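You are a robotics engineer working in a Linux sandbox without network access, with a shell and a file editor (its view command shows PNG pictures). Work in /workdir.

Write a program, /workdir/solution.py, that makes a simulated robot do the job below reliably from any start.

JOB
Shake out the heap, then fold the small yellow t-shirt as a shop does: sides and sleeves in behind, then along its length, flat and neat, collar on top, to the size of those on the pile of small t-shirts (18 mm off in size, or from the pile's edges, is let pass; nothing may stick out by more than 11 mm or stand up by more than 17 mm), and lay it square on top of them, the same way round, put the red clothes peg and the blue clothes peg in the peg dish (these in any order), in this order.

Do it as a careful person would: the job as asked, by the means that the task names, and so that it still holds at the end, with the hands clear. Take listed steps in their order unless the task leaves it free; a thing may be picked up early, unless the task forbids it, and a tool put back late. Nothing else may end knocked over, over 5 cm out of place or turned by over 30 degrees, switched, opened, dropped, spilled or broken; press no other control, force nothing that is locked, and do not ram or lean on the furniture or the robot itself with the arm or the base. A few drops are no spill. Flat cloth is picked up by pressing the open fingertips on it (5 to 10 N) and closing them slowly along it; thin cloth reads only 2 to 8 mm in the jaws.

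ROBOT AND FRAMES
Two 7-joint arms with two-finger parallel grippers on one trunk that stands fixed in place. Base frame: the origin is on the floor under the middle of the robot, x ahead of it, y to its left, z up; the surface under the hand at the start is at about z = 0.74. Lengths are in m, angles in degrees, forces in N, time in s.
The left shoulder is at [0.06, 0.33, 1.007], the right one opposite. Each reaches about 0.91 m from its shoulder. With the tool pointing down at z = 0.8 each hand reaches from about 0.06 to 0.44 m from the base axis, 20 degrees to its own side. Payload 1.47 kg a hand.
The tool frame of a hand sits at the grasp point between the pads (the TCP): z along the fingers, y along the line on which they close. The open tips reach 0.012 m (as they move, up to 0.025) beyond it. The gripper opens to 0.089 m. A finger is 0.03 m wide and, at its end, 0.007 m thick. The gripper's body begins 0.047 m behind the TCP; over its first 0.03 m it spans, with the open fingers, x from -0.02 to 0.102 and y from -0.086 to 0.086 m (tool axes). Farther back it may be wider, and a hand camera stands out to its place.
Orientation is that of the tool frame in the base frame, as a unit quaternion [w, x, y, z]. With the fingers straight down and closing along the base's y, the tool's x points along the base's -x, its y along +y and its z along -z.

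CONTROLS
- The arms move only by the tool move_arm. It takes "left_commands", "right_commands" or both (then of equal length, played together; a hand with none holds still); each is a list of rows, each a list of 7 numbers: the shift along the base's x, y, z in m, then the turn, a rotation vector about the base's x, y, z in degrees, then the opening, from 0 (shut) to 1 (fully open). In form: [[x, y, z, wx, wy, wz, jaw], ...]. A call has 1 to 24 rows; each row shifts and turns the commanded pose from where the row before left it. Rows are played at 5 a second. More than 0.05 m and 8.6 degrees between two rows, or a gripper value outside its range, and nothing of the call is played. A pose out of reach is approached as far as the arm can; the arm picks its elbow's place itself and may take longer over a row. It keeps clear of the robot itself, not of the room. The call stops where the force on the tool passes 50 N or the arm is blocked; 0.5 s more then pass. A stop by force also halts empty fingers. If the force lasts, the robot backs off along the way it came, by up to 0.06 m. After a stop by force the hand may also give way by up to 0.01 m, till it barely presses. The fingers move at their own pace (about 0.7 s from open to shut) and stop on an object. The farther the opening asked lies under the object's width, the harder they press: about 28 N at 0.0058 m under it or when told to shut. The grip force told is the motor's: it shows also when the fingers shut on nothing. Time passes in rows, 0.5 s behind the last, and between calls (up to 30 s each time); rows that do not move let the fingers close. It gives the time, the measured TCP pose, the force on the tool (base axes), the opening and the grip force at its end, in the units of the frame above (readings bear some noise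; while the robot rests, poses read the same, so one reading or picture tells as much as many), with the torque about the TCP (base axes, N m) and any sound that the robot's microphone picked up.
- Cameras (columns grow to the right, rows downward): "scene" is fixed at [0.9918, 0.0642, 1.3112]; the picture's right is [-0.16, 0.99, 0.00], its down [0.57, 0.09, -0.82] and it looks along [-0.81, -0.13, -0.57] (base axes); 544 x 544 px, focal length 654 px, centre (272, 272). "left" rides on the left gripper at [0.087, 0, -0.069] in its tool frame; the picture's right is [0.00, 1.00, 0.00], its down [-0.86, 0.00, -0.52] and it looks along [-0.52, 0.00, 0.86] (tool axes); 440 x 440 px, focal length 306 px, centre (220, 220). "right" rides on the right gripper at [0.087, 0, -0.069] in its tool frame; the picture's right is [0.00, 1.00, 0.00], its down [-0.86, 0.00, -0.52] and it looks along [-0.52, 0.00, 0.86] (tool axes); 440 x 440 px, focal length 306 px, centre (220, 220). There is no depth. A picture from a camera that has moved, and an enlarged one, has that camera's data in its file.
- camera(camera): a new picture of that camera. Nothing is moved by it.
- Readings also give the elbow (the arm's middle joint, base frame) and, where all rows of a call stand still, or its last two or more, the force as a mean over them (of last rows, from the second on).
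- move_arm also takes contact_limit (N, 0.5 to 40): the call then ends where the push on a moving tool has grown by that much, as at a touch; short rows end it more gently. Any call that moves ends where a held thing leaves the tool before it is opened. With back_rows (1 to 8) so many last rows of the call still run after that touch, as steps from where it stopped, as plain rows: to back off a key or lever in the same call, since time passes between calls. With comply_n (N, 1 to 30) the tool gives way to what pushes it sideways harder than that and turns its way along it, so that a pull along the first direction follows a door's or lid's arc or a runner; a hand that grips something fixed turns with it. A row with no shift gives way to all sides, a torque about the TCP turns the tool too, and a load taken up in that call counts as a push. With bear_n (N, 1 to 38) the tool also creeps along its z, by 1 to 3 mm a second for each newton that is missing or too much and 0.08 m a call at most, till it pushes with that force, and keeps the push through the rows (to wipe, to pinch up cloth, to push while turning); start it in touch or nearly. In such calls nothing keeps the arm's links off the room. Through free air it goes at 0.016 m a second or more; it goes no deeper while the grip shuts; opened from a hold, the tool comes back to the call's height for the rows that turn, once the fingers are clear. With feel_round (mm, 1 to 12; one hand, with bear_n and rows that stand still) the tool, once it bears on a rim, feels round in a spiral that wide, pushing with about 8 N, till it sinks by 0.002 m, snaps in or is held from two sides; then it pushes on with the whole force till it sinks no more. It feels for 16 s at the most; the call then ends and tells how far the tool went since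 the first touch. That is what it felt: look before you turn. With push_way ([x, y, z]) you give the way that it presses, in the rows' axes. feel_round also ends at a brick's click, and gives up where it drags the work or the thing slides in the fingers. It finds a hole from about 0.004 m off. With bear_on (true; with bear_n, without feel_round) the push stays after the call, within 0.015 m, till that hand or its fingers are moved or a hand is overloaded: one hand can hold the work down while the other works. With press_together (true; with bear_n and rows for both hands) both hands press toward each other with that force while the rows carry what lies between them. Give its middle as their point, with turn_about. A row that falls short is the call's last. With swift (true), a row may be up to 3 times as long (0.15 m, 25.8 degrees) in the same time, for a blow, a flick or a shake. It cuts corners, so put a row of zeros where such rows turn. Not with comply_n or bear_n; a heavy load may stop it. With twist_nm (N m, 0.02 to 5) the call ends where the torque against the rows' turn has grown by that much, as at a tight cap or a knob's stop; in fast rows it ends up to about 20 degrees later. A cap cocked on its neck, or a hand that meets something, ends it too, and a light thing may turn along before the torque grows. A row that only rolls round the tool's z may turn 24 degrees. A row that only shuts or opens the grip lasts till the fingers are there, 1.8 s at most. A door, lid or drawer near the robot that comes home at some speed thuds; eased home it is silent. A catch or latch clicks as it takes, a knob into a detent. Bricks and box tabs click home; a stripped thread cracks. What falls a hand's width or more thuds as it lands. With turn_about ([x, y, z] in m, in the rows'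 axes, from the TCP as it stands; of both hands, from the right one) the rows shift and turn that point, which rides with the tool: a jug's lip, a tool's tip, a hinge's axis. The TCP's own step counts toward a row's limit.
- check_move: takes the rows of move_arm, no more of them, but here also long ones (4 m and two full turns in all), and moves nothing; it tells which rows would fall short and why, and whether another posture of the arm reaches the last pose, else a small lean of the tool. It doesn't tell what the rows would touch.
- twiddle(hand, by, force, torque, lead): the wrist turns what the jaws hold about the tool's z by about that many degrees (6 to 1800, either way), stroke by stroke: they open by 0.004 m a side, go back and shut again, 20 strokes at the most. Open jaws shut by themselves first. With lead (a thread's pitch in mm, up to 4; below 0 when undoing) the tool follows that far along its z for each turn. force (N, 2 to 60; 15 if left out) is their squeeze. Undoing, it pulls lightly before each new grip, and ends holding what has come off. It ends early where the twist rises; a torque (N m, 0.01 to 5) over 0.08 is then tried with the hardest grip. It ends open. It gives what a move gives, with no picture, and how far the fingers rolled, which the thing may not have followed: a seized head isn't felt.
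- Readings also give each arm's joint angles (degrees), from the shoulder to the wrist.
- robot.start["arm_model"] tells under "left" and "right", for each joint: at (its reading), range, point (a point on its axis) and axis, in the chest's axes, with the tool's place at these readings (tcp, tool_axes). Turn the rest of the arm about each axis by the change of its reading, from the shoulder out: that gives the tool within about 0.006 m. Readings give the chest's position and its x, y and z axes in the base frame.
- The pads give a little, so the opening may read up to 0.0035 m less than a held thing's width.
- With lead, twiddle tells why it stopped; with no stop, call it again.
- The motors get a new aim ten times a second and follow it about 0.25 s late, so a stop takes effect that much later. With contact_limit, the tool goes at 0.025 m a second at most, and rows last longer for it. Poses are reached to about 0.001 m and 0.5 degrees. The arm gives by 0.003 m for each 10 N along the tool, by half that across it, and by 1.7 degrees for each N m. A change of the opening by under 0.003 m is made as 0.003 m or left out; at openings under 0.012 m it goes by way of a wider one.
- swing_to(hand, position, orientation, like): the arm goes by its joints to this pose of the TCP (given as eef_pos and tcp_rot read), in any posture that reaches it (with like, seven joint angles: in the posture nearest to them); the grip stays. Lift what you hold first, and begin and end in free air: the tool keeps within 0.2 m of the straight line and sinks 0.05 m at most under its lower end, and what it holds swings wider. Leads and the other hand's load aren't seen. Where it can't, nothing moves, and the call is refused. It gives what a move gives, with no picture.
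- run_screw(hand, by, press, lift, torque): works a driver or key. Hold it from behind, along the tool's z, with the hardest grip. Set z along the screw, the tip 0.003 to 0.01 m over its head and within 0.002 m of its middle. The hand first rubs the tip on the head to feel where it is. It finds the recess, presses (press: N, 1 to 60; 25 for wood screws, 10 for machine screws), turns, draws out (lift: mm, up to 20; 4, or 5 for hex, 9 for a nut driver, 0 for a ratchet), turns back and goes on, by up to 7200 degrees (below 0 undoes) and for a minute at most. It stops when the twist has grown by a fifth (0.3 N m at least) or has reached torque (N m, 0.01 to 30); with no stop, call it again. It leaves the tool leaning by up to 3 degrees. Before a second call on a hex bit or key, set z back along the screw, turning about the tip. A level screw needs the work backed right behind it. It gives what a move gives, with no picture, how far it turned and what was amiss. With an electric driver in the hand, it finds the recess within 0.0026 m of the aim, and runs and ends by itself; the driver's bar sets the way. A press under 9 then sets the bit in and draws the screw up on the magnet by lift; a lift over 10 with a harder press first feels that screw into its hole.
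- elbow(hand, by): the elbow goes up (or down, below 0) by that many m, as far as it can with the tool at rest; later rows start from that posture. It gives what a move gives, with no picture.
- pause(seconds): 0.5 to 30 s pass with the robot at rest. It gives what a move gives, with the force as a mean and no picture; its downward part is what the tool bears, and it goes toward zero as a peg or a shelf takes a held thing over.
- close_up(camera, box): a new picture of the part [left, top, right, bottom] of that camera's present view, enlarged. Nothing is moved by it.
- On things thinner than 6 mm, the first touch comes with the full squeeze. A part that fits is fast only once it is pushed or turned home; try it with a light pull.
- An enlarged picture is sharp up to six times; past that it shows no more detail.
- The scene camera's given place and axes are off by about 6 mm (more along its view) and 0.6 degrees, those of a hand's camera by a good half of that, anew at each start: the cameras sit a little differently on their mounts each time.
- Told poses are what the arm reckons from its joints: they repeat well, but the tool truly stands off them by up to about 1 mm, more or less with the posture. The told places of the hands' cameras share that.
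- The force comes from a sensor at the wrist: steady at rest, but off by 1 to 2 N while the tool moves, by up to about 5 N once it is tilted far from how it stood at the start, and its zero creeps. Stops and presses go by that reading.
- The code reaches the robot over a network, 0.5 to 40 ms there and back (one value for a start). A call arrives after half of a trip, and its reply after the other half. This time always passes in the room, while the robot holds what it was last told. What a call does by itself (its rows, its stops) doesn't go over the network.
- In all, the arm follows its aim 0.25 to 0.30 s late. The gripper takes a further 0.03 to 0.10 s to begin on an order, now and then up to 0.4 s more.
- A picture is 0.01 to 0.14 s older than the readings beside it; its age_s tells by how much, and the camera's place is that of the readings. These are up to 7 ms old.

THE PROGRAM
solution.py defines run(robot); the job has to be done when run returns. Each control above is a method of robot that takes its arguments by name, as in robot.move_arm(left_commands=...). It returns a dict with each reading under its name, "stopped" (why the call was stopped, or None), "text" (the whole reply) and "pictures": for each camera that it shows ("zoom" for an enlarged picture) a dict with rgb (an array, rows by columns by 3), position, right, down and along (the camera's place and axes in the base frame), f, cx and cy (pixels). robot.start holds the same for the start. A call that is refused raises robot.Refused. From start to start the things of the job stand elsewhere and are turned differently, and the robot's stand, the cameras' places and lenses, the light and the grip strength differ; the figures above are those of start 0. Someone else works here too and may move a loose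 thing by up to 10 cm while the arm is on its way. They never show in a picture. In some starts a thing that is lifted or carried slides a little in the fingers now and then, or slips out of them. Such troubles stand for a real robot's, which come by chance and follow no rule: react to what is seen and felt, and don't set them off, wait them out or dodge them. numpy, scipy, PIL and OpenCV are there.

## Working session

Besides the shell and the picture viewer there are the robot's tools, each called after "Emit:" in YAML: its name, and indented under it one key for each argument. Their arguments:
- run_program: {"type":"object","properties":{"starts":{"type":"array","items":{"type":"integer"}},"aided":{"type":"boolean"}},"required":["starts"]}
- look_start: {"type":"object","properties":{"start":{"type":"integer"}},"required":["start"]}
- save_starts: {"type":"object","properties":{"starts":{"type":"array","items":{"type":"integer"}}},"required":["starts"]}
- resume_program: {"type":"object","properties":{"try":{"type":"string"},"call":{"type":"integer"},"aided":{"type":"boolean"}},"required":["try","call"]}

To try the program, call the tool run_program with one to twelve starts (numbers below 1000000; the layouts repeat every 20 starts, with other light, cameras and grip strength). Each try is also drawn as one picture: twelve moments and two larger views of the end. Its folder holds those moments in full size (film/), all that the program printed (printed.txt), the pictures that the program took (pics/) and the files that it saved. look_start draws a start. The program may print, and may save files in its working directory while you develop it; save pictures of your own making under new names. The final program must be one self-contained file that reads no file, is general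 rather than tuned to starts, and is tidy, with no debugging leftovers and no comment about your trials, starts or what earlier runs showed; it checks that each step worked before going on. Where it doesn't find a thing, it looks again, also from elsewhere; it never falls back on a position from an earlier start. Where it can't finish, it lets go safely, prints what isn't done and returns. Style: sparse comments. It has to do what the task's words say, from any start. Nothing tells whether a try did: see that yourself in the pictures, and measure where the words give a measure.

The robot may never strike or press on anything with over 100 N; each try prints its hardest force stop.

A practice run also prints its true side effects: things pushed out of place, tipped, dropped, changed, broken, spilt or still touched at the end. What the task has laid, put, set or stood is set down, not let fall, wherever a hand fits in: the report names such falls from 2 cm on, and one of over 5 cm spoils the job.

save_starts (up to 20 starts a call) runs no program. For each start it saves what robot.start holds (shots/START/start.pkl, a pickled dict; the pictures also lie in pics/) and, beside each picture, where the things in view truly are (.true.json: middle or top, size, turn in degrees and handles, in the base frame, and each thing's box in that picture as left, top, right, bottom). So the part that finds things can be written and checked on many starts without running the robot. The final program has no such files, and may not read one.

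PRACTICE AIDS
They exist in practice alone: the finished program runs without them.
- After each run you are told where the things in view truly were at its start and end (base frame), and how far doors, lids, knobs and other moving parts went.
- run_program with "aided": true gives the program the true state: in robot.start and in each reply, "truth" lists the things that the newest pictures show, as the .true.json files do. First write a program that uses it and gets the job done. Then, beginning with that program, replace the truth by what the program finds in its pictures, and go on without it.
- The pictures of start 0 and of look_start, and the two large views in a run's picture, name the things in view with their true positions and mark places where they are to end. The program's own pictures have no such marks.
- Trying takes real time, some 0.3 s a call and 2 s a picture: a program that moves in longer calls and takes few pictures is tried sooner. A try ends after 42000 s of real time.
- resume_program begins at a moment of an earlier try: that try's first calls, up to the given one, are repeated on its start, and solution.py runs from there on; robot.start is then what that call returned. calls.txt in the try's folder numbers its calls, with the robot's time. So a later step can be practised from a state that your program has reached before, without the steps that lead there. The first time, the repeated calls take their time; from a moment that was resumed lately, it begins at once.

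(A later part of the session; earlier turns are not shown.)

```bash
cd /workdir; cat w/head.py w/consts.py w/vis.py
```

```text
import cv2
import numpy as np
from numpy.linalg import norm
from scipy.spatial.transform import Rotation as Rot
from scipy.stats import theilslopes

TABLE = 0.74
HANDS = ('left', 'right')
SHOULDER = {'left': np.array([0.06, 0.33, 1.007]), 'right': np.array([0.06, -0.33, 1.007])}
POSTURE = {'left': [30, 10, 0, 80, 0, 100, 0], 'right': [10, 10, 0, 80, 0, 100, 0]}
FULL = 0.089
NIB = 0.024
UP = np.array([0., 0., 1.])


def unit(v):
    return np.asarray(v, float) / (norm(v) + 1e-12)


def way(degrees):
    return np.array([np.cos(np.radians(degrees)), np.sin(np.radians(degrees))])


def angle(v):
    return np.degrees(np.arctan2(v[1], v[0]))


def wrap(a, period=360):
    return (a + period / 2) % period - period / 2


def leftof(v):
    return np.array([-v[1], v[0]])


def at(xy, height):
    return np.array([xy[0], xy[1], TABLE + height])


def tilt(toward, lean):
    e = way(toward)
    return Rot.from_rotvec(np.radians(lean) * np.array([e[1], -e[0], 0]))


def facing(heading, lean=0.):
    """Fingers down, camera toward heading, fingertips leaning that way."""
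    return tilt(heading, lean) * Rot.from_euler('z', heading, degrees=True) * Rot.from_euler('x', 180, degrees=True)


def azimuth(hand, p):
    return angle(np.asarray(p)[:2] - SHOULDER[hand][:2])


def stretch(hand, nib, rot):
    """Distance from shoulder to wrist that a fingertip pose asks for."""
    z = rot.apply(UP)
    flange = np.asarray(nib) - (0.247 + NIB) * z - SHOULDER[hand]
    return norm(flange - 0.076 * unit(flange - (flange @ z) * z))


def reaching(hand, nib, rot, limit=0.618):
    """The orientation rot, leant away from the shoulder as far as the reach needs."""
    tries = [tilt(azimuth(hand, nib), lean) * rot for lean in range(0, 88, 3)]
    return next((r for r in tries if stretch(hand, nib, r) < limit), min(tries, key=lambda r: stretch(hand, nib, r)))


def stance(hand, xy, heading, least=0):
    """The heading and lean nearest to those asked for that reach a place on the table."""
    own = azimuth(hand, xy)
    for share in np.linspace(0, 1, 11):
        h = heading + (own - heading) * share
        for lean in range(least, max(least, int(16 + 32 * share)) + 1, 2):
            if stretch(hand, at(xy, 0.03), facing(h, lean)) < 0.625:
                return h, lean
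    return own, 48


def natural(hand, xy, heading):
    """The heading or its opposite, whichever is easier on the wrist."""
    return azimuth(hand, xy) + wrap(heading - azimuth(hand, xy), 180)


def span(hand, xy):
    return norm(np.asarray(xy)[:2] - SHOULDER[hand][:2])


PILE = 0.041
GAP = 0.035
PRESS = 8
PEG_LEAN = 15
STEPS = 7
LINE = way(-42)
WAIST = np.linspace(0.05, 0.22, 12)
SIDE = np.linspace(0.03, 0.4, 20)
ARC = (0, 0.03, 0), (0.23, 0.012, 0.3), (0.6, 0.012, 0.35), (0.9, 0.016, 0.15), (1, 0.016, 0)
SLACK = {'left': {1: 0.004, -1: 0.02}, 'right': {1: 0.03, -1: 0.04}}
VARIANT = 'R'
RES = 0.002
WOOD = np.array([185., 140., 98.])
GX, GY, GN = 1.15, 0.45, (520, 720)


def cell(xy):
    xy = np.asarray(xy, float)
    return np.stack([GY - xy[..., 1], GX - xy[..., 0]], -1) / RES


def place(uv):
    uv = np.asarray(uv, float)
    return np.stack([GX - uv[..., 1] * RES, GY - uv[..., 0] * RES], -1)


def disc(r):
    n = 2 * int(round(r / RES)) + 1
    return cv2.getStructuringElement(cv2.MORPH_ELLIPSE, (n, n))


def opened(mask, r):
    return cv2.morphologyEx(mask.astype('u1'), cv2.MORPH_OPEN, disc(r))


def closed(mask, r):
    return cv2.morphologyEx(mask.astype('u1'), cv2.MORPH_CLOSE, disc(r))


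def blobs(mask, least=0.):
    """The filled outlines of a mask, largest first."""
    found = cv2.findContours(mask.astype('u1'), cv2.RETR_EXTERNAL, cv2.CHAIN_APPROX_NONE)[0]
    found = sorted((c for c in found if cv2.contourArea(c) * RES ** 2 > least), key=cv2.contourArea, reverse=True)
    return [Blob(c) for c in found[:8]]


class Blob:
    def __init__(self, contour):
        self.mask = cv2.drawContours(np.zeros(GN, 'u1'), [contour], -1, 1, -1)
        self.edge = place(contour[:, 0])
        self.points = place(np.argwhere(self.mask)[:, ::-1])
        self.centre = self.points.mean(0)
        self.area = len(self.points) * RES ** 2

    def turn(self, r):
        """How sharply the outline turns outward at each of its points, seen over a length r."""
        n = int(r / RES / 1.1)
        back, ahead = self.edge - np.roll(self.edge, n, 0), np.roll(self.edge, -n, 0) - self.edge
        return wrap(angle(ahead.T) - angle(back.T))

    def inside(self, xy, inset):
        """A place just inside the outline near xy, and the way that leads outward from it."""
        rim = self.edge[np.argmin(norm(self.edge - xy, axis=1))]
        out = unit(rim - self.points[norm(self.points - rim, axis=1) < 0.04].mean(0))
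        return rim - inset * out, out

    def tip(self, toward):
        """The corner that lies far out in a direction."""
        return self.edge[np.argmax(self.edge @ toward + 0.0005 * self.turn(0.025))]

    def flap(self):
        """The corner of a square flap, as a cuff makes it: the inner end of a straight stretch between two corners."""
        rim = cv2.convexHull(cell(self.edge).astype('f4'))
        whole = Blob(cv2.findContours(cv2.fillPoly(np.zeros(GN, 'u1'), [rim.round().astype('i4')], 1),
                                      cv2.RETR_EXTERNAL, cv2.CHAIN_APPROX_NONE)[0][0])
        turn, n = whole.turn(0.035), len(whole.edge)
        gap = np.array([norm(self.edge - p, axis=1).min() for p in whole.edge])
        best = -1e9, 0, 0
        for i in range(n):
            for j in range(i + 36, i + 50):
                run = np.arange(i, j) % n
                bow = np.abs((whole.edge[run] - whole.edge[i]) @ leftof(unit(whole.edge[j % n] - whole.edge[i])))
                best = max(best, (turn[i] + turn[j % n] - 6000 * (bow + gap[run]).mean(), i, j % n))
        end = min(whole.edge[list(best[1:])], key=lambda p: norm(p - whole.centre))
        return self.edge[np.argmax(self.turn(0.018) - 3000 * norm(self.edge - end, axis=1))]

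    def hem(self):
        """The two corners of a square end as wide as the shirt's body, if one faces the robot."""
        best, some = (0,), self.points[::3]
        for u in map(way, range(-60, 61, 2)):
            along, across = some @ u, some @ leftof(u)
            start = np.percentile(along, 1)
            band = across[along < start + 0.12]
            width = np.ptp(np.percentile(band, [0.5, 99.5]))
            fill = 3 * len(band) * RES ** 2 / (0.122 * width)
            if 0.27 < width < 0.385 and fill > best[0]:
                best = fill, u, start
        if best[0] < 0.95 or self.area < 0.1:
            return None
        _, u, start = best
        rim = self.edge[self.edge @ u < start + 0.12]
        return [rim[np.argmax(rim @ (side * leftof(u) - u))] for side in (1, -1)]

    def flank(self, origin, u, side, stations):
        """How far the outline lies from an axis, to one side of it, at stations along it."""
        along, out = (self.edge - origin) @ u, side * (self.edge - origin) @ leftof(u)
        return np.array([out[np.abs(along - s) < 0.004].max(initial=-1) for s in stations])

    def frame(self, guess):
        """Middle, axis (the one nearest to a guess), length and width of a rectangular thing."""
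        chords = np.roll(self.edge, -5, 0) - np.roll(self.edge, 5, 0)
        slopes = angle(chords.T)
        mean = np.degrees(np.angle(np.exp(4j * np.radians(slopes)).sum())) / 4
        for _ in range(3):
            off = wrap(slopes - mean, 90)
            mean += np.sum(off[np.abs(off) < 15]) / max(1, np.sum(np.abs(off) < 15))
        u = way(guess + wrap(mean - guess, 90))
        ends = []
        for e in (u, leftof(u)):
            stations = np.linspace(*np.percentile((self.points - self.centre) @ leftof(e), [12, 88]), 15)
            ends.append([np.median(self.flank(self.centre, leftof(e), side, stations)) for side in (-1, 1)])
        (front, back), (left, right) = ends
        return self.centre + (front - back) / 2 * u + (left - right) / 2 * leftof(u), u, front + back, left + right

    def long_axis(self):
        return np.linalg.eigh(np.cov(self.points.T))[1][:, 1]


def grown(mask, r):
    return cv2.distanceTransform((mask == 0).astype('u1'), cv2.DIST_L2, 3) * RES <= r


def smooth(values, weight, r, doubt=1e-3):
    """The local mean of values over the places that have weight."""
    def blur(a):
        small = cv2.resize(a.astype('f4'), None, fx=0.25, fy=0.25, interpolation=cv2.INTER_AREA)
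        return cv2.resize(cv2.GaussianBlur(small, (0, 0), r / RES / 4), GN[::-1])
    return blur(values * weight) / (blur(weight) + doubt)


class View:
    """A picture laid out on a level plane, with its colours sorted."""

    def __init__(self, pic, height=0.005):
        self.pic = pic
        xy = place(np.dstack(np.meshgrid(np.arange(GN[1]), np.arange(GN[0]))))
        ray = np.dstack([xy, np.full(GN, TABLE + height)]) - pic['position']
        depth = np.maximum(ray @ pic['along'], 1e-3)
        u = pic['cx'] + pic['f'] * (ray @ pic['right']) / depth - 0.5
        v = pic['cy'] + pic['f'] * (ray @ pic['down']) / depth - 0.5
        rows, cols = pic['rgb'].shape[:2]
        self.seen = (u > 0) & (u < cols - 1) & (v > 0) & (v < rows - 1)
        rgb = cv2.GaussianBlur(np.asarray(pic['rgb'], 'f4'), (0, 0), 0.7)
        self.rgb = cv2.remap(rgb, u.astype('f4'), v.astype('f4'), cv2.INTER_LINEAR) * self.seen[..., None]
        r, g, b = np.moveaxis(self.rgb + 1, 2, 0)
        woody = (r > g) & (g > b) & (b > 0.55 * g) & (g > 60) & (r > 1.15 * b)
        wood = np.median(self.rgb[woody], axis=0) if woody.sum() > 500 else WOOD
        hue = (g - b) / np.maximum(r - b, 8) - (wood[1] - wood[2]) / (wood[0] - wood[2])
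        rich = wood[2] / wood[1] - b / g
        warm = (r > g * 0.97) & (r > 1.25 * b) & (g > 18)
        dim = np.clip(1 - g / wood[1], 0, 1)
        self.sure = opened(warm & (hue + 0.45 * rich - 0.22 * dim > 0.2) & (hue > 0.08) & (rich > 0.22), 0.004)
        bare = woody & (np.abs(hue) < 0.06) & (r < 252) & ~grown(self.sure, 0.03)
        hue = hue - smooth(hue, bare, 0.05)
        soft = cv2.GaussianBlur(hue, (0, 0), 1.5)
        # Overexposed wood looks yellowish, so there the cloth has to outdo the wood around it.
        glare = woody & (r > 250) & (rich < 0.05) & (g < 235) & ~grown(self.sure, 0.06)
        bar = 0.028 + (r > 248) * 2 * smooth(np.maximum(hue, 0), glare, 0.05, 0.04)
        plain = (hue + 0.45 * rich - 0.22 * dim > 0.08) & (hue > 0.055) & (rich > 0.06)
        shiny = (soft > bar) & (hue > 0.6 * bar) & (dim < 0.1)
        self.yellow = warm & (plain & grown(self.sure, 0.03) | shiny & grown(self.sure, 0.12))
        self.wood = woody & ~self.yellow
        r, g, b = np.moveaxis((self.rgb + 4) * (WOOD / wood) * (wood[1] / WOOD[1]), 2, 0)
        self.colours = {'green': (g > 1.08 * r) & (g > 1.14 * b) & (g > 0.25 * wood[1]),
                        'teal': (g > 1.25 * r) & (b > 0.86 * g) & (b < 1.22 * g),
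                        'blue': (b > 1.25 * g) & (b > 1.3 * r),
                        'red': (r > 1.9 * g) & (r > 1.9 * b) & (b > 0.55 * g) & (r > 0.25 * wood[0]),
                        'pale': rich < -0.14}

    def shirt(self):
        cloth = closed(self.yellow, 0.002)
        cloth |= closed(cloth, 0.03) & grown(self.motif(), 0.006)
        found = blobs(opened(cloth, 0.004), 0.004)
        return max(found, key=lambda b: self.sure[b.mask > 0].sum(), default=None)

    def motif(self):
        return (self.colours['pale'] | self.colours['red']) & ~self.colours['teal'] & ~self.colours['green']

    def things(self, colour, least, most=1.):
        return [b for b in blobs(opened(closed(self.colours[colour], 0.004), 0.002), least) if b.area < most]

    def table_edge(self, xy):
        """How far ahead the table begins, on the robot's side of xy."""
        (left, top), (right, _) = cell([xy + [-0.14, 0.12], xy - [0, 0.12]]).astype(int)
        light = cv2.blur(np.log(self.rgb[top:, left:right] + 10), (5, 3))
        valid = self.seen[top:, left:right]
        change = np.abs(light[:-7] - light[7:]).max(2) * (valid[:-7] & valid[7:])
        change = np.percentile(change, 30, axis=1)
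        first = np.argmax(change > min(0.12, 0.5 * change.max()))
        return place([0, top + first + 6])[0]
```

```bash
cd /workdir; cat w/arms.py w/dbg.py w/tail.py w/t_survey.py
```

```text
class Unfinished(Exception):
    pass


class Arms:
    """Moves the hands; places are those of the shut fingertips."""

    def __init__(self, robot):
        self.robot = robot
        self.now = robot.start
        self.jaw = {h: 1. for h in HANDS}
        self.grip = {}

    def rot(self, hand):
        return Rot.from_quat(np.roll(self.now[hand + '_tcp_rot'], -1))

    def nib(self, hand):
        return np.array(self.now[hand + '_eef_pos']) + NIB * self.rot(hand).apply(UP)

    def force(self, hand):
        return np.array(self.now[hand + '_force'])

    def holding(self, hands):
        return [h for h in hands if self.now[h + '_width'] > 0.0009]

    def there(self, hand, nib, slack=0.012):
        return norm(self.nib(hand) - nib) < slack

    def play(self, rows, **options):
        for i in range(0, len(next(iter(rows.values()))), 24):
            part = {h + '_commands': np.array(r[i:i + 24], float).tolist() for h, r in rows.items()}
            self.now = self.robot.move_arm(**part, **options)
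            for h in rows:
                self.jaw[h] = part[h + '_commands'][-1][6]
            if self.now['stopped']:
                return False
        return True

    def move(self, paths, step=0.048, **options):
        """paths: for each hand a list of (nib, orientation, opening); what is left out stays."""
        last = {h: (self.nib(h), self.rot(h), self.jaw[h]) for h in paths}
        rows = {h: [] for h in paths}
        turn = 8.4 * min(2.5, max(1, step / 0.048))
        for stops in zip(*paths.values()):
            legs, n = {}, 1
            for h, stop in zip(paths, stops):
                p0, r0, j0 = last[h]
                p1, r1, j1 = last[h] = [*stop, *last[h][len(stop):]]
                spin = (r1 * r0.inv()).as_rotvec(degrees=True)
                shift = p1 - p0 - NIB * (r1.apply(UP) - r0.apply(UP))
                n = max(n, int(np.ceil(max(norm(shift) / step, norm(spin) / turn) - 1e-6)))
                legs[h] = shift, spin, j0, j1
            for h, (shift, spin, j0, j1) in legs.items():
                rows[h] += [[*shift / n, *spin / n, j] for j in np.linspace(j0, j1, n + 1)[1:]]
        return self.play(rows, swift=step > 0.049, **options)

    def swing(self, hand, nib, rot):
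        self.now = self.robot.swing_to(hand=hand, position=(nib - NIB * rot.apply(UP)).tolist(),
                                       orientation=np.roll(rot.as_quat(), 1).tolist(), like=POSTURE[hand])

    def travel(self, poses):
        """Takes empty hands to (nib, orientation, opening), clear of what lies on the table."""
        def path(hand):
            start, (nib, rot, jaw) = self.nib(hand), poses[hand]
            turn = (rot * self.rot(hand).inv()).as_rotvec()
            via = start + 0.4 * (nib - start)
            via[2] = max(via[2], TABLE + 0.14)
            return [(via, Rot.from_rotvec(0.4 * turn) * self.rot(hand)), (nib, rot, jaw)]
        for hands in (list(poses), *([h] for h in poses)):
            hands = [h for h in hands if not self.there(h, poses[h][0], 0.02) or self.jaw[h] != poses[h][2]
                     or (poses[h][1] * self.rot(h).inv()).magnitude() > 0.08]
            if hands:
                self.move({h: path(h) for h in hands}, 0.11)
        return all(self.there(h, poses[h][0], 0.02) for h in poses)

    def carry(self, paths, step=0.048):
        """Takes held cloth through places; tells whether every hand still holds it."""
        for _ in range(3):
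            self.move({h: [(p, reaching(h, p, facing(*self.grip[h]))) for p in path] for h, path in paths.items()}, step)
            if len(self.holding(paths)) < len(paths):
                return False
            passed = min(np.argmin(norm(np.array(path) - self.nib(h), axis=1)) for h, path in paths.items())
            if all(self.there(h, path[-1], 0.02) for h, path in paths.items()):
                break
            paths = {h: path[min(passed + 1, len(path) - 1):] for h, path in paths.items()}
        return True

    def pinch(self, targets, width=0.04, base=0., lift=0.03):
        """targets: for each hand a place, a heading and a least lean; the fingers close across the heading."""
        poses = {}
        short = NIB + 0.030 - np.sqrt(0.055 ** 2 - (width / 2 - 0.0089) ** 2)
        for h, (xy, *wish) in targets.items():
            self.grip[h] = _, lean = stance(h, xy, *wish)
            rot = facing(*self.grip[h])
            poses[h] = at(xy, base + 0.002 + 0.012 * np.sin(np.radians(lean))) + short * rot.apply(UP), rot
        if not self.travel({h: (p + 0.07 * UP, r, width / FULL) for h, (p, r) in poses.items()}):
            return False
        self.move({h: [(p + z * UP, r) for z in (0.04, 0.018, 0.004, 0)] for h, (p, r) in poses.items()})
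        if not all(self.there(h, p, 0.014) for h, (p, r) in poses.items()):
            self.release(targets)
            return False
        rows = {}
        for h in targets:
            trim = np.clip((self.force(h)[2] - 5) * 0.0003, -0.0015, 0.006)
            rock = 0.0012 * way(self.grip[h][0])
            rows[h] = [[*rock * (-1) ** k, trim * (k == 0), 0, 0, 0, width / FULL * max(0, 1 - (k + 1) / 4)]
                       for k in range(8)] + [[0, 0, lift / 3, 0, 0, 0, 0], [0, 0, lift * 2 / 3, 0, 0, 0, 0]]
        self.play(rows)
        if len(self.holding(targets)) < len(targets):
            self.play({h: [[0, 0, 0.008 - lift, 0, 0, 0, 0]] for h in targets})
            self.release(targets)
            return False
        return True

    def release(self, hands, away=np.zeros(2)):
        steps = (0.001, 0.0015), (0.002, 0.002), (0.008, 0.003), (0.02, 0.02), (0, 0.045)
        self.play({h: [[*far * away, up, 0, 0, 0, 0.3] for far, up in steps] for h in hands})

    def shake(self, hands, size):
        self.play({h: [[0, 0, -size, 0, 0, 0, 0], [0] * 7, [0, 0, size, 0, 0, 0, 0], [0] * 7] * 2 for h in hands},
                  swift=True)
        return len(self.holding(hands)) == len(hands)
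import sys, time, traceback, signal
np.set_printoptions(precision=3, suppress=True, linewidth=250)
LOG = open('log.txt', 'w'); T0 = time.time(); TRUTH = {}
def say(*a): print(*[round(float(x), 4) if isinstance(x, (float, np.floating)) else x for x in a], file=LOG, flush=True)
def _dog(*a): raise SystemExit('watchdog')
try: signal.signal(signal.SIGVTALRM, _dog); signal.setitimer(signal.ITIMER_VIRTUAL, 600, 5)
except Exception as e: say('no watchdog', e)
class Spy:
    def __init__(s, robot): s.robot = robot; s.start = robot.start; s.Refused = robot.Refused; s.n = 0; s.note(robot.start); s.old = None
    def note(s, r):
        for t in r.get('truth') or []:
            if 'centre' in t:
                if 'yellow' not in t['name'] and (t['name'] not in TRUTH or norm(np.subtract(t['centre'], TRUTH[t['name']]['centre'])) > 0.003): say('   thing', t['name'], t['centre'], t.get('yaw'), t.get('tilt'))
                TRUTH[t['name']] = t
    def __getattr__(s, name):
        def call(**k):
            if time.time() - T0 > LIMIT and name == 'camera' and not getattr(s, 'late', 0): s.late = 1; raise Unfinished('real time')
            r = getattr(s.robot, name)(**k); s.n += 1
            f = sys._getframe(1); names = []
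            while f and f.f_code.co_name != 'run': names.append(f.f_code.co_name); f = f.f_back
            tag = '.'.join(n for n in names[::-1] if n not in ('play', 'move', 'flatten', 'fold'))
            if name == 'camera':
                say(f'#{s.n} look', k['camera'], tag)
                for t in r.get('truth') or []:
                    if 'yellow' in t['name']: say('   truth', {k: v for k, v in t.items() if k not in ('name', 'box')})
                s.note(r); return r
            if name == 'check_move': return r
            hs = [h for h in HANDS if h + '_commands' in k or k.get('hand') == h]
            say(f"#{s.n} [{r['time_s']:.1f}s/{time.time()-T0:.0f}] {tag or 'run'}", *[f"{h[0]}:{np.array(r[h+'_eef_pos'])} F{np.array(r[h+'_force'])} w{r[h+'_width']} J{np.round(r[h+'_joint angles']).astype(int)}" for h in hs])
            for l in r['text'].split('\n'):
                key = l.split(':')[0]
                if l and not (key.startswith(('left_', 'right_', 'chest', 'time_s', 'truth', 'stops so far', 'hardest')) or 'allow a turn' in key): say('     >', l[:260])
            return r
        return call
LIMIT = 9000
_run = run
def run(robot):
    global VARIANT
    VARIANT = 'RF'[int(round(robot.start['right_eef_pos'][0] * 1e4)) % 2]
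    say('VARIANT', VARIANT)
    spy = Spy(robot); jobs = []; init = Job.__init__
    Job.__init__ = lambda s, r: (init(s, r), jobs.append(s))[0]
    try: _run(spy)
    except Exception: say(traceback.format_exc())
    try:
        j = jobs[0]; spy.late = 1
        if hasattr(j, 'drawn'):
            c = j.pile + max(0, j.drawn - 0.012) * (j.drawn > 0.03) * j.pile_axis
            for dy in (-0.06, 0.06): j.peek('right', c + [-0.02, dy], 0.04, 0.36)
    except Exception: say(traceback.format_exc())
def run(robot):
    spy = Spy(robot); j = Job(spy); a = j.arms
    a.swing('left', np.array([0.6, 0.3, 1.08]), facing(0))
    spy.camera(camera='left')
    a.swing('right', *j.rest['right'][:2])
    heap = j.find('the yellow t-shirt', 'right', View.shirt, around(np.array([0.5, -0.27]), 0.22), 0.005, 0.56)
    say('edge', j.view.table_edge(heap.centre), heap.centre)
    green = j.view.things('green', 0.004)[:1]
    for d in ([0.03, 0.15], [0.11, 0.24]): j.peek('right', heap.centre + d, 0, 0.52)
    j.find_pile([b.centre for b in green] + around(heap.centre - [0, 0.35], 0.2))
    for dy in (-0.06, 0.06): j.peek('right', j.pile + [-0.02, dy], 0.04, 0.36)
    say('ALL', TRUTH)
```

```bash
cd /workdir; sed -n 1,290p w/job.py
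```

```text
class Job:
    def __init__(self, robot):
        self.robot, self.arms = robot, Arms(robot)
        self.steps = 0
        self.rest = {'left': (np.array([0.56, 0.2, 1.02]), facing(-20), 1.),
                     'right': (np.array([0.45, -0.28, 1.24]), facing(0, 33), 1.)}

    # Looking

    def look(self, hand, height=0.005):
        return View(self.robot.camera(camera=hand)['pictures'][hand], height)

    def peek(self, hand, xy, height, distance):
        """A view from straight above a place."""
        rot = facing(0, 31.3)
        nib = at(xy - [0.05 * distance, 0], height + distance) - rot.apply([0.087, 0, -0.069 - NIB])
        self.arms.travel({hand: (nib, reaching(hand, nib, rot), 1.)})
        return self.look(hand, height)

    def find(self, name, hand, pick, places, height, distance=0.4):
        """Looks from place to place until a thing lies in the middle of the view."""
        for xy in places:
            for _ in range(3):
                self.view = self.peek(hand, np.asarray(xy, float), height, distance)
                thing = pick(self.view)
                if thing is None:
                    break
                if norm(thing.centre - xy) < 0.12 * distance:
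                    return thing
                xy = thing.centre
        raise Unfinished(f'{name} was not found')

    def home(self):
        """Takes both hands back and looks at the shirt."""
        self.arms.travel(self.rest)
        for hand in HANDS:
            joints = self.arms.now[hand + '_joint angles']
            if not self.arms.there(hand, self.rest[hand][0], 0.03) or np.abs(np.subtract(joints, POSTURE[hand])).max() > 80:
                self.arms.swing(hand, *self.rest[hand][:2])
        self.view = self.look('right')
        self.shirt = self.view.shirt() or self.find('the yellow t-shirt', 'right', View.shirt,
                                                    around(self.base + [0.2, 0], 0.2), 0.005, 0.55)

    def find_pile(self, places):
        top = self.find('the pile', 'right', lambda v: next(iter(v.things('green', 0.01)), None), places, PILE - 0.004)
        self.pile, self.pile_axis, *self.size = top.frame(0)
        say('pile', self.pile, angle(self.pile_axis), self.size)

    def packet(self, near, guess):
        """Middle, axis, length and width of the folded shirt."""
        self.shirt = self.find('the folded t-shirt', 'right', View.shirt, around(near, 0.2), 0.012)
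        middle, u, _, width = self.shirt.frame(guess)
        along = (self.shirt.edge - middle)[np.abs((self.shirt.edge - middle) @ leftof(u)) < 0.075] @ u
        back, front = np.median(along[along < 0]), np.percentile(along[along > 0], 95)
        say('packet', middle + (front + back) / 2 * u, angle(u), front - back, width)
        return middle + (front + back) / 2 * u, u, front - back, width

    def survey(self):
        for hand in HANDS:
            self.arms.swing(hand, *self.rest[hand][:2])
        heap = self.find('the yellow t-shirt', 'right', View.shirt, around(np.array([0.5, -0.27]), 0.22), 0.005, 0.56)
        view = self.view
        self.edge = view.table_edge(heap.centre)
        others = [b for colour in ('teal', 'blue', 'red') for b in view.things(colour, 0.0005, 0.02)
                  if b.centre[1] > heap.centre[1] + 0.15 and b.centre[0] > self.edge]
        self.find_pile([b.centre for b in view.things('green', 0.004)[:1]] + around(heap.centre - [0, 0.35], 0.2))
        right = self.pile[1] + self.size[1] / 2
        self.limit = min([right + 0.53] + [b.edge[:, 1].min() for b in others])
        self.base = np.array([max(0.385, self.edge + 0.03), (self.limit + right) / 2])
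        self.rest['left'][0][1] = self.base[1] + 0.43
        self.rest['right'][0][:2] = self.base + [0.05, -0.03]
        self.shirt, self.view = heap, view
        say('survey', heap.centre, self.edge, self.limit, self.base)

    def free(self, xy):
        """The place nearest to xy, toward the shirt's middle, where fingers fit on the bare table."""
        taken = grown(opened(self.view.colours['green'] | self.view.colours['teal'], 0.004), 0.028)
        for _ in range(20):
            off = np.abs([(xy - self.pile) @ self.pile_axis, (xy - self.pile) @ leftof(self.pile_axis)])
            if not taken[tuple(cell(xy).astype(int)[::-1])] and (off > np.divide(self.size, 2) + 0.022).any():
                break
            xy = xy + 0.005 * unit(self.shirt.centre - xy)
        return np.array([max(xy[0], self.edge + 0.022), xy[1]])

    # Shaking out

    def trail(self, hand, length=0.55):
        """Lays the hanging shirt down in a line that ends near the robot, to the left."""
        end = self.base + [0.03, 0.17]
        self.arms.grip[hand] = -20, 0
        top = at(end + length * LINE, 0.6)
        if self.arms.carry({hand: [top]}, 0.08):
            self.arms.carry({hand: [at(end + (length - 0.05) * LINE, 0.54), at(end + 0.03 * LINE, 0.05), at(end, 0.012)]}, 0.06)
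        self.arms.release([hand])

    def shake_out(self, corner, bite):
        arms = self.arms
        xy, out = self.shirt.inside(corner, bite)
        xy = self.free(xy)
        hand = 'right' if stretch('right', at(xy, 0.03), facing(azimuth('right', xy), 44)) < 0.625 else 'left'
        if not arms.pinch({hand: (xy, natural(hand, xy, angle(out)))}, 0.045):
            return None
        held = arms.carry({hand: [at(xy, 0.2)]}, 0.1)
        arms.grip[hand] = 0, 0
        if held and arms.carry({hand: [at(self.base + [0.18, -0.06 if hand == 'right' else 0.08], 0.62)]}, 0.1) \
                and arms.shake([hand], 0.09):
            self.trail(hand, 0.55 if hand == 'right' else 0.25)
            return 'line'
        arms.release([hand])
        return 'heap'

    def spread(self, corners, bite, middle, across, drag, hang, travel):
        """Holds the shirt taut by two corners, shakes it and lays it down, the hands ending at middle."""
        arms = self.arms
        grips = [self.free(self.shirt.inside(c, bite)[0]) for c in corners]
        gap, slant = norm(grips[1] - grips[0]), angle(grips[1] - grips[0])
        if gap < 0.22 or span('left', grips[0]) > 0.86 or span('right', grips[1]) > 0.86:
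            return 'heap'
        if not arms.pinch({h: (xy, natural(h, xy, slant)) for h, xy in zip(HANDS, grips)}):
            return None
        for h in HANDS:
            arms.grip[h] = np.clip(arms.grip[h][0] + wrap(angle(across) - slant), -130, 110), 0
        gap = min(gap - 0.03, 0.41)

        def both(stops, step=0.048):
            return arms.carry({h: [at(xy + side * across * gap / 2, z) for xy, z in stops]
                               for h, side in zip(HANDS, (-1, 1))}, step)

        travel = next((t for t in np.arange(travel, 0.2, -0.01)
                       if norm(at(middle - t * drag - across * gap / 2, hang) - SHOULDER['left']) < 0.895), 0.2)
        begin = middle - travel * drag
        high = [(middle - travel * drag * (0.7 if drag[0] < 0 else 1), hang + 0.07)]
        held = both(high, 0.08)
        for _ in range(7):
            pull = (arms.force('left') - arms.force('right'))[:2] @ across / 2
            if not held or pull > 0.9:
                break
            gap += 0.016
            held = both(high)
        gap -= max(0, pull - 1) * 0.004
        say('gap', gap, pull)
        if held and arms.shake(HANDS, 0.06) and both([(begin, hang + 0.02)]) \
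                and both([(begin + 0.01 * drag, hang), (middle - 0.04 * drag, 0.04), (middle, 0.012)], 0.055):
            arms.release(HANDS)
            return 'spread'
        keeper = arms.holding(HANDS)[:1]
        arms.travel({h: self.rest[h] for h in HANDS if h not in keeper})
        for hand in keeper:
            self.trail(hand, 0.55 if hand == 'right' else 0.25)
        return 'line' if keeper else 'heap'

    def align(self, side, stations, expected):
        """Moves the shirt's axis so that one flank lies at the expected distance from it."""
        seen = self.shirt.flank(self.origin, self.axis, side, stations)
        if (seen < 0).sum() < len(seen) / 2:
            slope, shift = theilslopes(side * (seen - expected)[seen > 0], stations[seen > 0], method='joint')[:2]
            self.origin = self.origin + shift * leftof(self.axis)
            self.axis = unit(self.axis + slope * leftof(self.axis))

    def extent(self):
        """Moves the origin to the hem and tells how far the collar lies from it."""
        along, across = (self.shirt.edge - self.origin) @ self.axis, (self.shirt.edge - self.origin) @ leftof(self.axis)
        hem = np.median(along[(np.abs(across) < 0.08) & (along < along.mean())])
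        self.origin = self.origin + hem * self.axis
        return along.max() - hem

    def lies_flat(self, hem):
        """Sets the shirt's axis from its hem and tells whether it lies open and flat."""
        shirt = self.shirt
        self.origin, self.axis = np.mean(hem, 0), leftof(unit(hem[1] - hem[0]))
        for _ in range(2):
            sides = [shirt.flank(self.origin, self.axis, side, WAIST) for side in (1, -1)]
            self.half = np.median(np.mean(sides, 0))
            self.align(1, WAIST, np.mean(sides, 0))
        length = self.extent()
        points = shirt.points - self.origin
        collar = points[points @ self.axis > length - 0.03].mean(0)
        askew = collar @ leftof(self.axis)
        sleeves = min(shirt.flank(self.origin, self.axis, side, np.linspace(0.3, 0.38, 5)).max() for side in (1, -1))
        self.axis = unit(self.axis + 0.6 * askew / length * leftof(self.axis))
        say('flat', self.origin, angle(self.axis), 'area', shirt.area, 'len', length, 'half', self.half, 'askew', askew, 'sleeves', sleeves)
        return shirt.area > 0.155 and length > 0.445 and abs(askew) < 0.03 and sleeves > self.half + 0.008

    def flatten(self, state):
        """Works the shirt open until it lies flat, back up, with the hem toward the robot."""
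        misses = lays = lines = 0
        while True:
            shirt, bite = self.shirt, 0.011 + 0.008 * misses
            hem = None if state in ('heap', 'line') else shirt.hem()
            flat = hem and self.lies_flat(hem)
            face_up = flat and (self.view.motif() & (cv2.erode(shirt.mask, disc(0.06)) > 0)).sum() > 80
            say('STATE', state, 'hem', hem, 'flat', flat, 'face_up', face_up, 'area', shirt.area)
            placed = flat and norm(self.origin - self.base) < 0.09 and abs(angle(self.axis)) < 15
            if placed and not face_up:
                return
            self.steps += 1
            if self.steps > STEPS:
                raise Unfinished('the t-shirt would not lie flat')
            slant = way(-76)
            by_sleeves = np.array([max(0.67, self.edge + 0.38), self.base[1] - 0.01]), slant, leftof(slant), 0.31, 0.33
            if face_up:
                done = self.shake_out(shirt.tip(way(-70)), bite)
            elif hem and lays < 3:
                done = self.spread(hem, bite + 0.006, self.base + [0.01, 0.02], way(-92), way(178), 0.41, 0.43)
                done = 'laid' if done == 'spread' else done
            elif state == 'line':
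                done = self.spread([shirt.tip(-LINE), shirt.tip(LINE)], bite, *by_sleeves)
            elif state == 'spread' and np.ptp(shirt.edge @ leftof(slant)) > 0.21:
                done = self.spread([shirt.tip(-slant), shirt.tip(way(-128))], bite, *by_sleeves)
                done = 'again' if done == 'spread' else done
            elif state == 'heap':
                done = self.shake_out(shirt.flap() if shirt.area < 0.045 else shirt.tip(way(100)), bite + 0.012)
            else:
                done = self.shake_out(shirt.tip(way(-76 if lines % 3 == 2 else 104)), bite)
                lines += done is not None
            misses = (misses + 1) % 4 if done is None else 0
            lays = lays + 1 if done == 'laid' else lays if done is None else 0
            state = done or state
            self.home()

    # Folding

    def crease(self, along):
        """How far from the shirt's axis a side is folded; the hem half is narrower, to hide behind the front."""
        return self.size[1] / 2 - 0.010 + 0.012 * along / 0.42

    def excess(self, side):
        out = self.shirt.flank(self.origin, self.axis, side, SIDE) - self.crease(SIDE)
        return out[SIDE < 0.13].max(), out[SIDE > 0.27].max()

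    def fold_side(self, side):
        """Folds one side in: the left hand takes the hem's corner and the right hand the sleeve."""
        arms = self.arms
        for attempt in range(4):
            hem_out, sleeve_out = self.excess(side)
            say('side', side, self.origin, angle(self.axis), 'excess', hem_out, sleeve_out)
            if max(hem_out, sleeve_out) < 0.03:
                return True
            origin, u, v = self.origin, self.axis, side * leftof(self.axis)
            rim = self.shirt.edge
            along = (rim - origin) @ u
            grips = {}
            if hem_out > 0.03:
                xy = self.free(rim[np.argmax(np.where(along < 0.08, rim @ (v - 0.7 * u), -9))] - 0.011 * v + 0.015 * u)
                grips['left'] = xy, angle(u) - (12 if side > 0 else 50), 44
            if sleeve_out > 0.03:
                xy = self.free(rim[np.argmax(np.where(along > 0.27, rim @ (v + 0.25 * u), -9))] - 0.014 * v - 0.008 * u)
                grips['right'] = xy, angle(u) + 12 * (side > 0), 0
            # The first fold also draws the shirt over, so that the left hand gets to its other side.
            pull = 0.
            if side > 0 and len(grips) == 2:
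                pull = next((p for p in np.arange(0, 0.045, 0.005) if span('left', origin + (p - 0.16) * v) < 0.8), 0.045)
            if attempt < 3 and arms.pinch(grips, lift=0.015):
                paths = {}
                for hand, (xy, *_) in grips.items():
                    along, out = (xy - origin) @ u, (xy - origin) @ v
                    start, end = out + pull - 0.004, pull + 2 * self.crease(along) - out + SLACK[hand][side]
                    say('  fold', hand, along, out, pull, end)
                    paths[hand] = [at(origin + along * u + (start + (end - start) * share) * v, z + rise * (start - end))
                                   for share, z, rise in ARC]
                if not arms.carry(paths, 0.035):
                    for hand in arms.holding(paths):
                        arms.carry({hand: paths[hand][-2:]}, 0.035)
                arms.release(grips, -v)
            self.home()
            self.align(-side, *((WAIST, self.half) if side > 0 else (SIDE, self.crease(SIDE))))
            self.extent()
        return False

    def pinch_end(self, middle, u, inset=0.012):
        """Takes an end of the folded shirt with both hands; u leads from that end into the cloth."""
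        v = leftof(u) * np.sign(u[0])
        grips = {}
        for hand, side in zip(HANDS, (1, -1)):
            back = self.shirt.flank(middle, leftof(u), 1, side * np.sign(u[0]) * np.linspace(0.058, 0.082, 5))
            grips[hand] = middle + side * 0.07 * v + (inset - np.median(back)) * u
        heading = angle(-v)
        if self.arms.pinch({'left': (grips['left'], heading, 34), 'right': (grips['right'], heading)}, lift=0.015):
            return grips

    def fold_length(self):
        """Lays the hem over onto the collar."""
        arms = self.arms
        for _ in range(3):
            sides = [self.shirt.flank(self.origin, self.axis, side, SIDE) for side in (1, -1)]
            self.align(1, SIDE, np.mean(sides, 0))
            length = self.extent()
            origin, u = self.origin, self.axis
```

```bash
cd /workdir; sed -n 290,530p w/job.py
```

```text
            origin, u = self.origin, self.axis
            say('strip', origin, angle(u), length, np.sum(sides, 0))
            if length < 0.33:
                return True
            fold = length - (self.size[0] - 0.015)
            grips = self.pinch_end(origin + 0.1 * u, u)
            if grips:
                back = next((b for b in np.arange(0.025, 0.16, 0.005)
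                             if span('left', grips['left'] + (2 * fold - 0.027 - b) * u) < 0.82), 0.16)
                say('  back', back, fold)
                paths = {}
                for hand, xy in grips.items():
                    hem = (xy - origin) @ u - 0.012
                    start, end = hem + 0.032 - back, 2 * fold - hem - 0.015 - back
                    paths[hand] = [at(xy + (start + (end - start) * share - hem - 0.012) * u, z + 0.008 + 1.1 * rise * (end - start))
                                   for share, z, rise in ARC]
                if not arms.carry(paths, 0.04):
                    for hand in arms.holding(paths):
                        arms.carry({hand: paths[hand][-2:]}, 0.04)
                arms.release(HANDS, u)
            self.home()
        return False

    def slide(self, middle, heading, stops):
        """Presses the open fingertips on the folded shirt and moves it to (place, turn), stop by stop."""
        arms = self.arms
        lean = max(stance('right', xy, heading + turn)[1] for xy, turn in stops)
        pose = lambda xy, z, turn: (at(xy + 0.012 * np.sin(np.radians(lean)) * way(heading + turn), z), facing(heading + turn, lean))
        if not arms.travel({'right': (*pose(middle, 0.07, 0), 1.)}):
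            return
        low = 0.012 * np.sin(np.radians(lean)) - 0.003
        arms.move({'right': [pose(middle, z, 0) for z in (0.04, 0.02, low + 0.008, low)]})
        arms.play({'right': [[0, 0, -np.clip((PRESS - arms.force('right')[2]) * 0.0006, -0.003, 0.004), 0, 0, 0, 1]]})
        z = arms.nib('right')[2] - TABLE
        arms.move({'right': [pose(xy, z, turn) for xy, turn in stops]}, 0.045, bear_n=PRESS)
        arms.move({'right': [(arms.nib('right') + z * UP,) for z in (0.02, 0.065)]})

    def turn_round(self, middle, u, wanted):
        """Turns the folded shirt on the table until its axis u points the wanted way."""
        turn = (wanted - angle(u)) % 360 - 360
        goal = np.array([max(self.edge + 0.18, 0.57), min(middle[1], self.limit - 0.18)])
        self.slide(middle, -turn / 2 - 10, [(goal, turn / 4), (goal, turn / 2), (goal, turn)])
        return self.packet(goal, wanted)

    def turn_over(self, middle, u, length):
        """Lifts the folded shirt by its fold and lays it down on its other face; u leads from fold to collar."""
        arms = self.arms
        for _ in range(3):
            grips = self.pinch_end(middle, u)
            if grips:
                break
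            self.home()
            middle, u, length, _ = self.packet(middle, angle(u))
        else:
            return None
        shift = -0.06 if u[0] < 0 else max(-0.06, self.edge + 0.035 - (middle - length / 2 * u)[0])
        length += 0.02

        def both(stops, step):
            return arms.carry({h: [at(xy + (shift - 0.012 + x) * u, z) for x, z in stops] for h, xy in grips.items()}, step)

        if not (both([(0.02, 0.1), (-0.03, 0.19), (-0.03, length + 0.02)], 0.045)
                and both([(0.02, length + 0.005), (0.11, length - 0.05), (0.2, 0.11), (length, 0.04), (length + 0.01, 0.018)], 0.04)):
            for hand in arms.holding(HANDS):
                arms.carry({hand: [at(grips[hand] + 0.15 * u, 0.015)]})
        arms.release(HANDS, u)
        arms.travel({'left': self.rest['left']})
        return self.packet(middle + (shift + 0.02) * u, angle(u) + 180)

    def fold(self):
        """Folds the flat shirt; gives the result's middle, axis, length and width, collar up and away from the robot."""
        if not self.fold_side(1):
            return None
        self.align(1, SIDE, self.crease(SIDE))
        if not (self.fold_side(-1) and self.fold_length()):
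            return None
        packet = self.packet(self.shirt.centre, angle(self.axis))
        wanted = angle(self.pile_axis)
        if VARIANT == 'R':
            packet = self.turn_round(*packet[:2], wanted + 180)
            return self.turn_over(*packet[:3])
        packet = self.turn_over(*packet[:3])
        return packet and self.turn_round(*packet[:2], wanted)

    # Stacking

    def nudge_pile(self, by):
        """Moves the pile along its axis with the open fingers: toward the robot if by is below 0."""
        u = self.pile_axis
        start = self.pile - np.sign(by) * (self.size[0] / 2 + 0.035) * u
        heading, lean = stance('right', start, angle(u), 18 if by > 0 else 0)
        rot, low = facing(heading, lean), 0.012 * np.sin(np.radians(lean)) - 0.008
        start = start + 0.012 * np.sin(np.radians(lean)) * u
        end = start + (by + np.sign(by) * (0.02 - 0.02 * np.tan(np.radians(lean)) * (by < 0))) * u
        if self.arms.travel({'right': (at(start, 0.1), rot, 1.)}):
            self.arms.move({'right': [(at(start, 0.06), rot)]})
            if self.arms.move({'right': [(at(start, low), rot)]}, 0.02, contact_limit=6):
                self.arms.move({'right': [(at(end, low), rot)]}, 0.012)
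            back = self.arms.nib('right')[:2] - np.sign(by) * 0.025 * u
            self.arms.move({'right': [(at(back, low + 0.004), rot), (at(back, 0.1), rot)]})

    def stack(self, middle, u, length):
        """Slides the folded shirt behind the pile and draws it over onto it."""
        arms = self.arms
        self.find_pile(around(self.pile, 0.2))
        self.drawn = 0.
        for _ in range(2):
            need = next((d for d in np.arange(0, 0.13, 0.005)
                         if span('right', self.pile + (self.size[0] / 2 + GAP + 0.012 - d) * self.pile_axis) < 0.722), 0.13)
            if need < 0.008:
                break
            before = self.pile
            self.nudge_pile(-need - 0.004)
            self.find_pile(around(self.pile - need * self.pile_axis, 0.2))
            self.drawn += min((before - self.pile) @ self.pile_axis, need + 0.02)
        for attempt in range(6):
            pu, pv = self.pile_axis, leftof(self.pile_axis)
            goal = self.pile + (self.size[0] / 2 + GAP + length / 2) * pu
            turn, aside, ahead = wrap(angle(pu) - angle(u)), (middle - goal) @ pv, (middle - goal) @ pu
            say('stack', turn, aside, ahead)
            if abs(turn) < 2.5 + attempt and abs(aside) < 0.008 + 0.003 * attempt and abs(ahead) < 0.018:
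                near = self.shirt.flank(middle, leftof(u), 1, np.linspace(-0.015, 0.015, 5))
                xy = middle - (np.median(near) - 0.012) * u
                if arms.pinch({'right': (xy, angle(pu) - 90)}, lift=0.015):
                    end = 0.004 + length / 2 - (np.median(near) + length / 2 - 0.022)
                    stops = [(0.06, 0.09), (end + 0.02, 0.085), (end - 0.004, PILE + 0.018), (end, PILE + 0.015)]
                    arms.carry({'right': [at(xy + 0.005 * pu, 0.05), at(xy + 0.008 * pu, 0.09)]
                                + [at(self.pile + x * pu, z) for x, z in stops]}, 0.04)
                    arms.release(['right'], -pu)
                    return
            else:
                stops = [(goal + aside * pv + 0.015 * pu, turn), (goal + 0.04 * pv + 0.01 * pu, turn)] * bool(abs(aside) > 0.1)
                self.slide(middle, azimuth('right', goal) - turn, stops + [(goal, turn)])
            if attempt == 0:
                self.find_pile(around(self.pile, 0.2))
            middle, u, length, _ = self.packet(goal, angle(pu))
        raise Unfinished('the folded t-shirt could not be drawn onto the pile')

    def check_stack(self):
        top = self.find('the folded t-shirt', 'right', View.shirt, around(self.pile, 0.2), PILE + 0.012)
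        middle, u, length, width = top.frame(angle(self.pile_axis))
        off = np.array([(middle - self.pile) @ self.pile_axis, (middle - self.pile) @ leftof(self.pile_axis)])
        say('RESULT', off, wrap(angle(u) - angle(self.pile_axis)), length, width)
        return (np.abs(off) + np.abs(np.subtract([length, width], self.size)) / 2).max() < 0.018

    # Pegs

    def put_peg(self, colour, side):
        arms = self.arms
        beside = np.array([self.edge + 0.2, self.limit + 0.06])

        def pick(kind, least, most):
            return lambda view: min((b for b in view.things(kind, least, most) if b.centre[1] > self.pile[1] + 0.22
                                     and b.centre[0] > self.edge), key=lambda b: norm(b.centre - beside), default=None)

        def slot(dish):
            middle, u, length, width = dish.frame(0)
            return middle, u if length > width else way(natural('left', middle, angle(u) + 90))

        find_peg, find_dish = pick(colour, 0.0005, 0.003), pick('teal', 0.005, 0.02)
        where = [beside + [0.05, 0], beside - [0.1, 0]]
        for attempt in range(6):
            middle, u = slot(self.find('the peg dish', 'left', find_dish, where[:1] + around(beside, 0.2), 0.027, 0.3))
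            peg = find_peg(View(self.view.pic, 0.012))
            if peg and abs((peg.centre - middle) @ u) < 0.035 and abs((peg.centre - middle) @ leftof(u)) < 0.035:
                return True
            if attempt == 5:
                break
            peg = self.find(f'the {colour} peg', 'left', find_peg, [peg.centre if peg else where[1]] + around(beside, 0.2), 0.008, 0.24)
            where = [middle, peg.centre]
            heading = natural('left', peg.centre, angle(peg.long_axis()))
            rot = facing(heading, PEG_LEAN)
            if not arms.travel({'left': (at(peg.centre, 0.06), rot, 0.5)}):
                continue
            view = self.look('left', 0.008)
            close = find_peg(view)
            if close is None or norm(close.centre - peg.centre) > 0.015:
                continue
            xy, across = (peg.centre + close.centre) / 2, leftof(way(heading))
            for other in [b for kind in ('red', 'blue') if kind != colour for b in view.things(kind, 0.0003, 0.003)]:
                room = (other.centre - xy) @ across
                if abs((other.centre - xy) @ way(heading)) < 0.06 and abs(room) < 0.05:
                    xy = xy - np.sign(room) * min(0.008, 0.025 - abs(room) / 2) * across
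            say('peg', colour, peg.centre, close.centre, xy, heading, 'dish', middle, angle(u))
            arms.move({'left': [(at(xy, 0.022), rot)]})
            arms.move({'left': [(at(xy, 0.001), rot)]}, 0.01, contact_limit=4)
            low = arms.nib('left')[2] - TABLE
            if low < 0.009:
                arms.play({'left': [[0, 0, 0.0015, 0, 0, 0, 0.4], [0, 0, 0, 0, 0, 0, 0.1], [0, 0, 0, 0, 0, 0, 0.1]]})
            arms.move({'left': [(at(xy, 0.043), rot)]}, 0.025)
            grip = arms.now['left_width']
            if low > 0.009 or not 0.0105 < grip < 0.026:
                arms.move({'left': [(at(xy, 0.02), rot), (at(xy, 0.02), rot, 0.5), (at(xy, 0.07), rot)]})
                continue
            goal, turned = middle + side * 0.012 * leftof(u), facing(angle(u), PEG_LEAN)
            if arms.move({'left': [(at(goal, 0.043), turned)]}, 0.035) and arms.there('left', at(goal, 0.043)):
                arms.move({'left': [(at(goal, low + 0.001), turned)]}, 0.01, contact_limit=3)
                if arms.nib('left')[2] - TABLE > low + 0.019:
                    arms.move({'left': [(at(goal, 0.043), turned), (at(xy, 0.043), rot), (at(xy, low + 0.003), rot)]}, 0.03)
            jaw = (grip + 0.008) / FULL
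            arms.play({'left': [[0, 0, z, 0, 0, 0, jaw] for z in (0, 0, 0.004, 0.015, 0.03)]})
        return False


def around(xy, r):
    return [xy] + [xy + r * way(a) for a in (0, 90, -90, 180)]


def run(robot):
    job = Job(robot)
    undone = []
    try:
        job.survey()
        job.flatten('heap')
        packet = job.fold()
        if not packet:
            raise Unfinished('the t-shirt could not be folded')
        job.stack(*packet[:3])
        if not job.check_stack():
            undone.append('the t-shirt does not lie square on the pile')
        if job.drawn > 0.03:
            job.nudge_pile(job.drawn - 0.012)
        job.arms.travel(job.rest)
    except (Unfinished, robot.Refused) as trouble:
        undone.append(str(trouble))
        job.arms.release(HANDS)
        job.arms.travel(job.rest)
    for colour, side in (('red', -1), ('blue', 1)):
        try:
            if not job.put_peg(colour, side):
                undone.append(f'the {colour} peg is not in the dish')
        except (Unfinished, robot.Refused) as trouble:
            undone.append(str(trouble))
    job.arms.travel(job.rest)
    print('Not done: ' + '; '.join(undone) if undone else 'Done.')
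```

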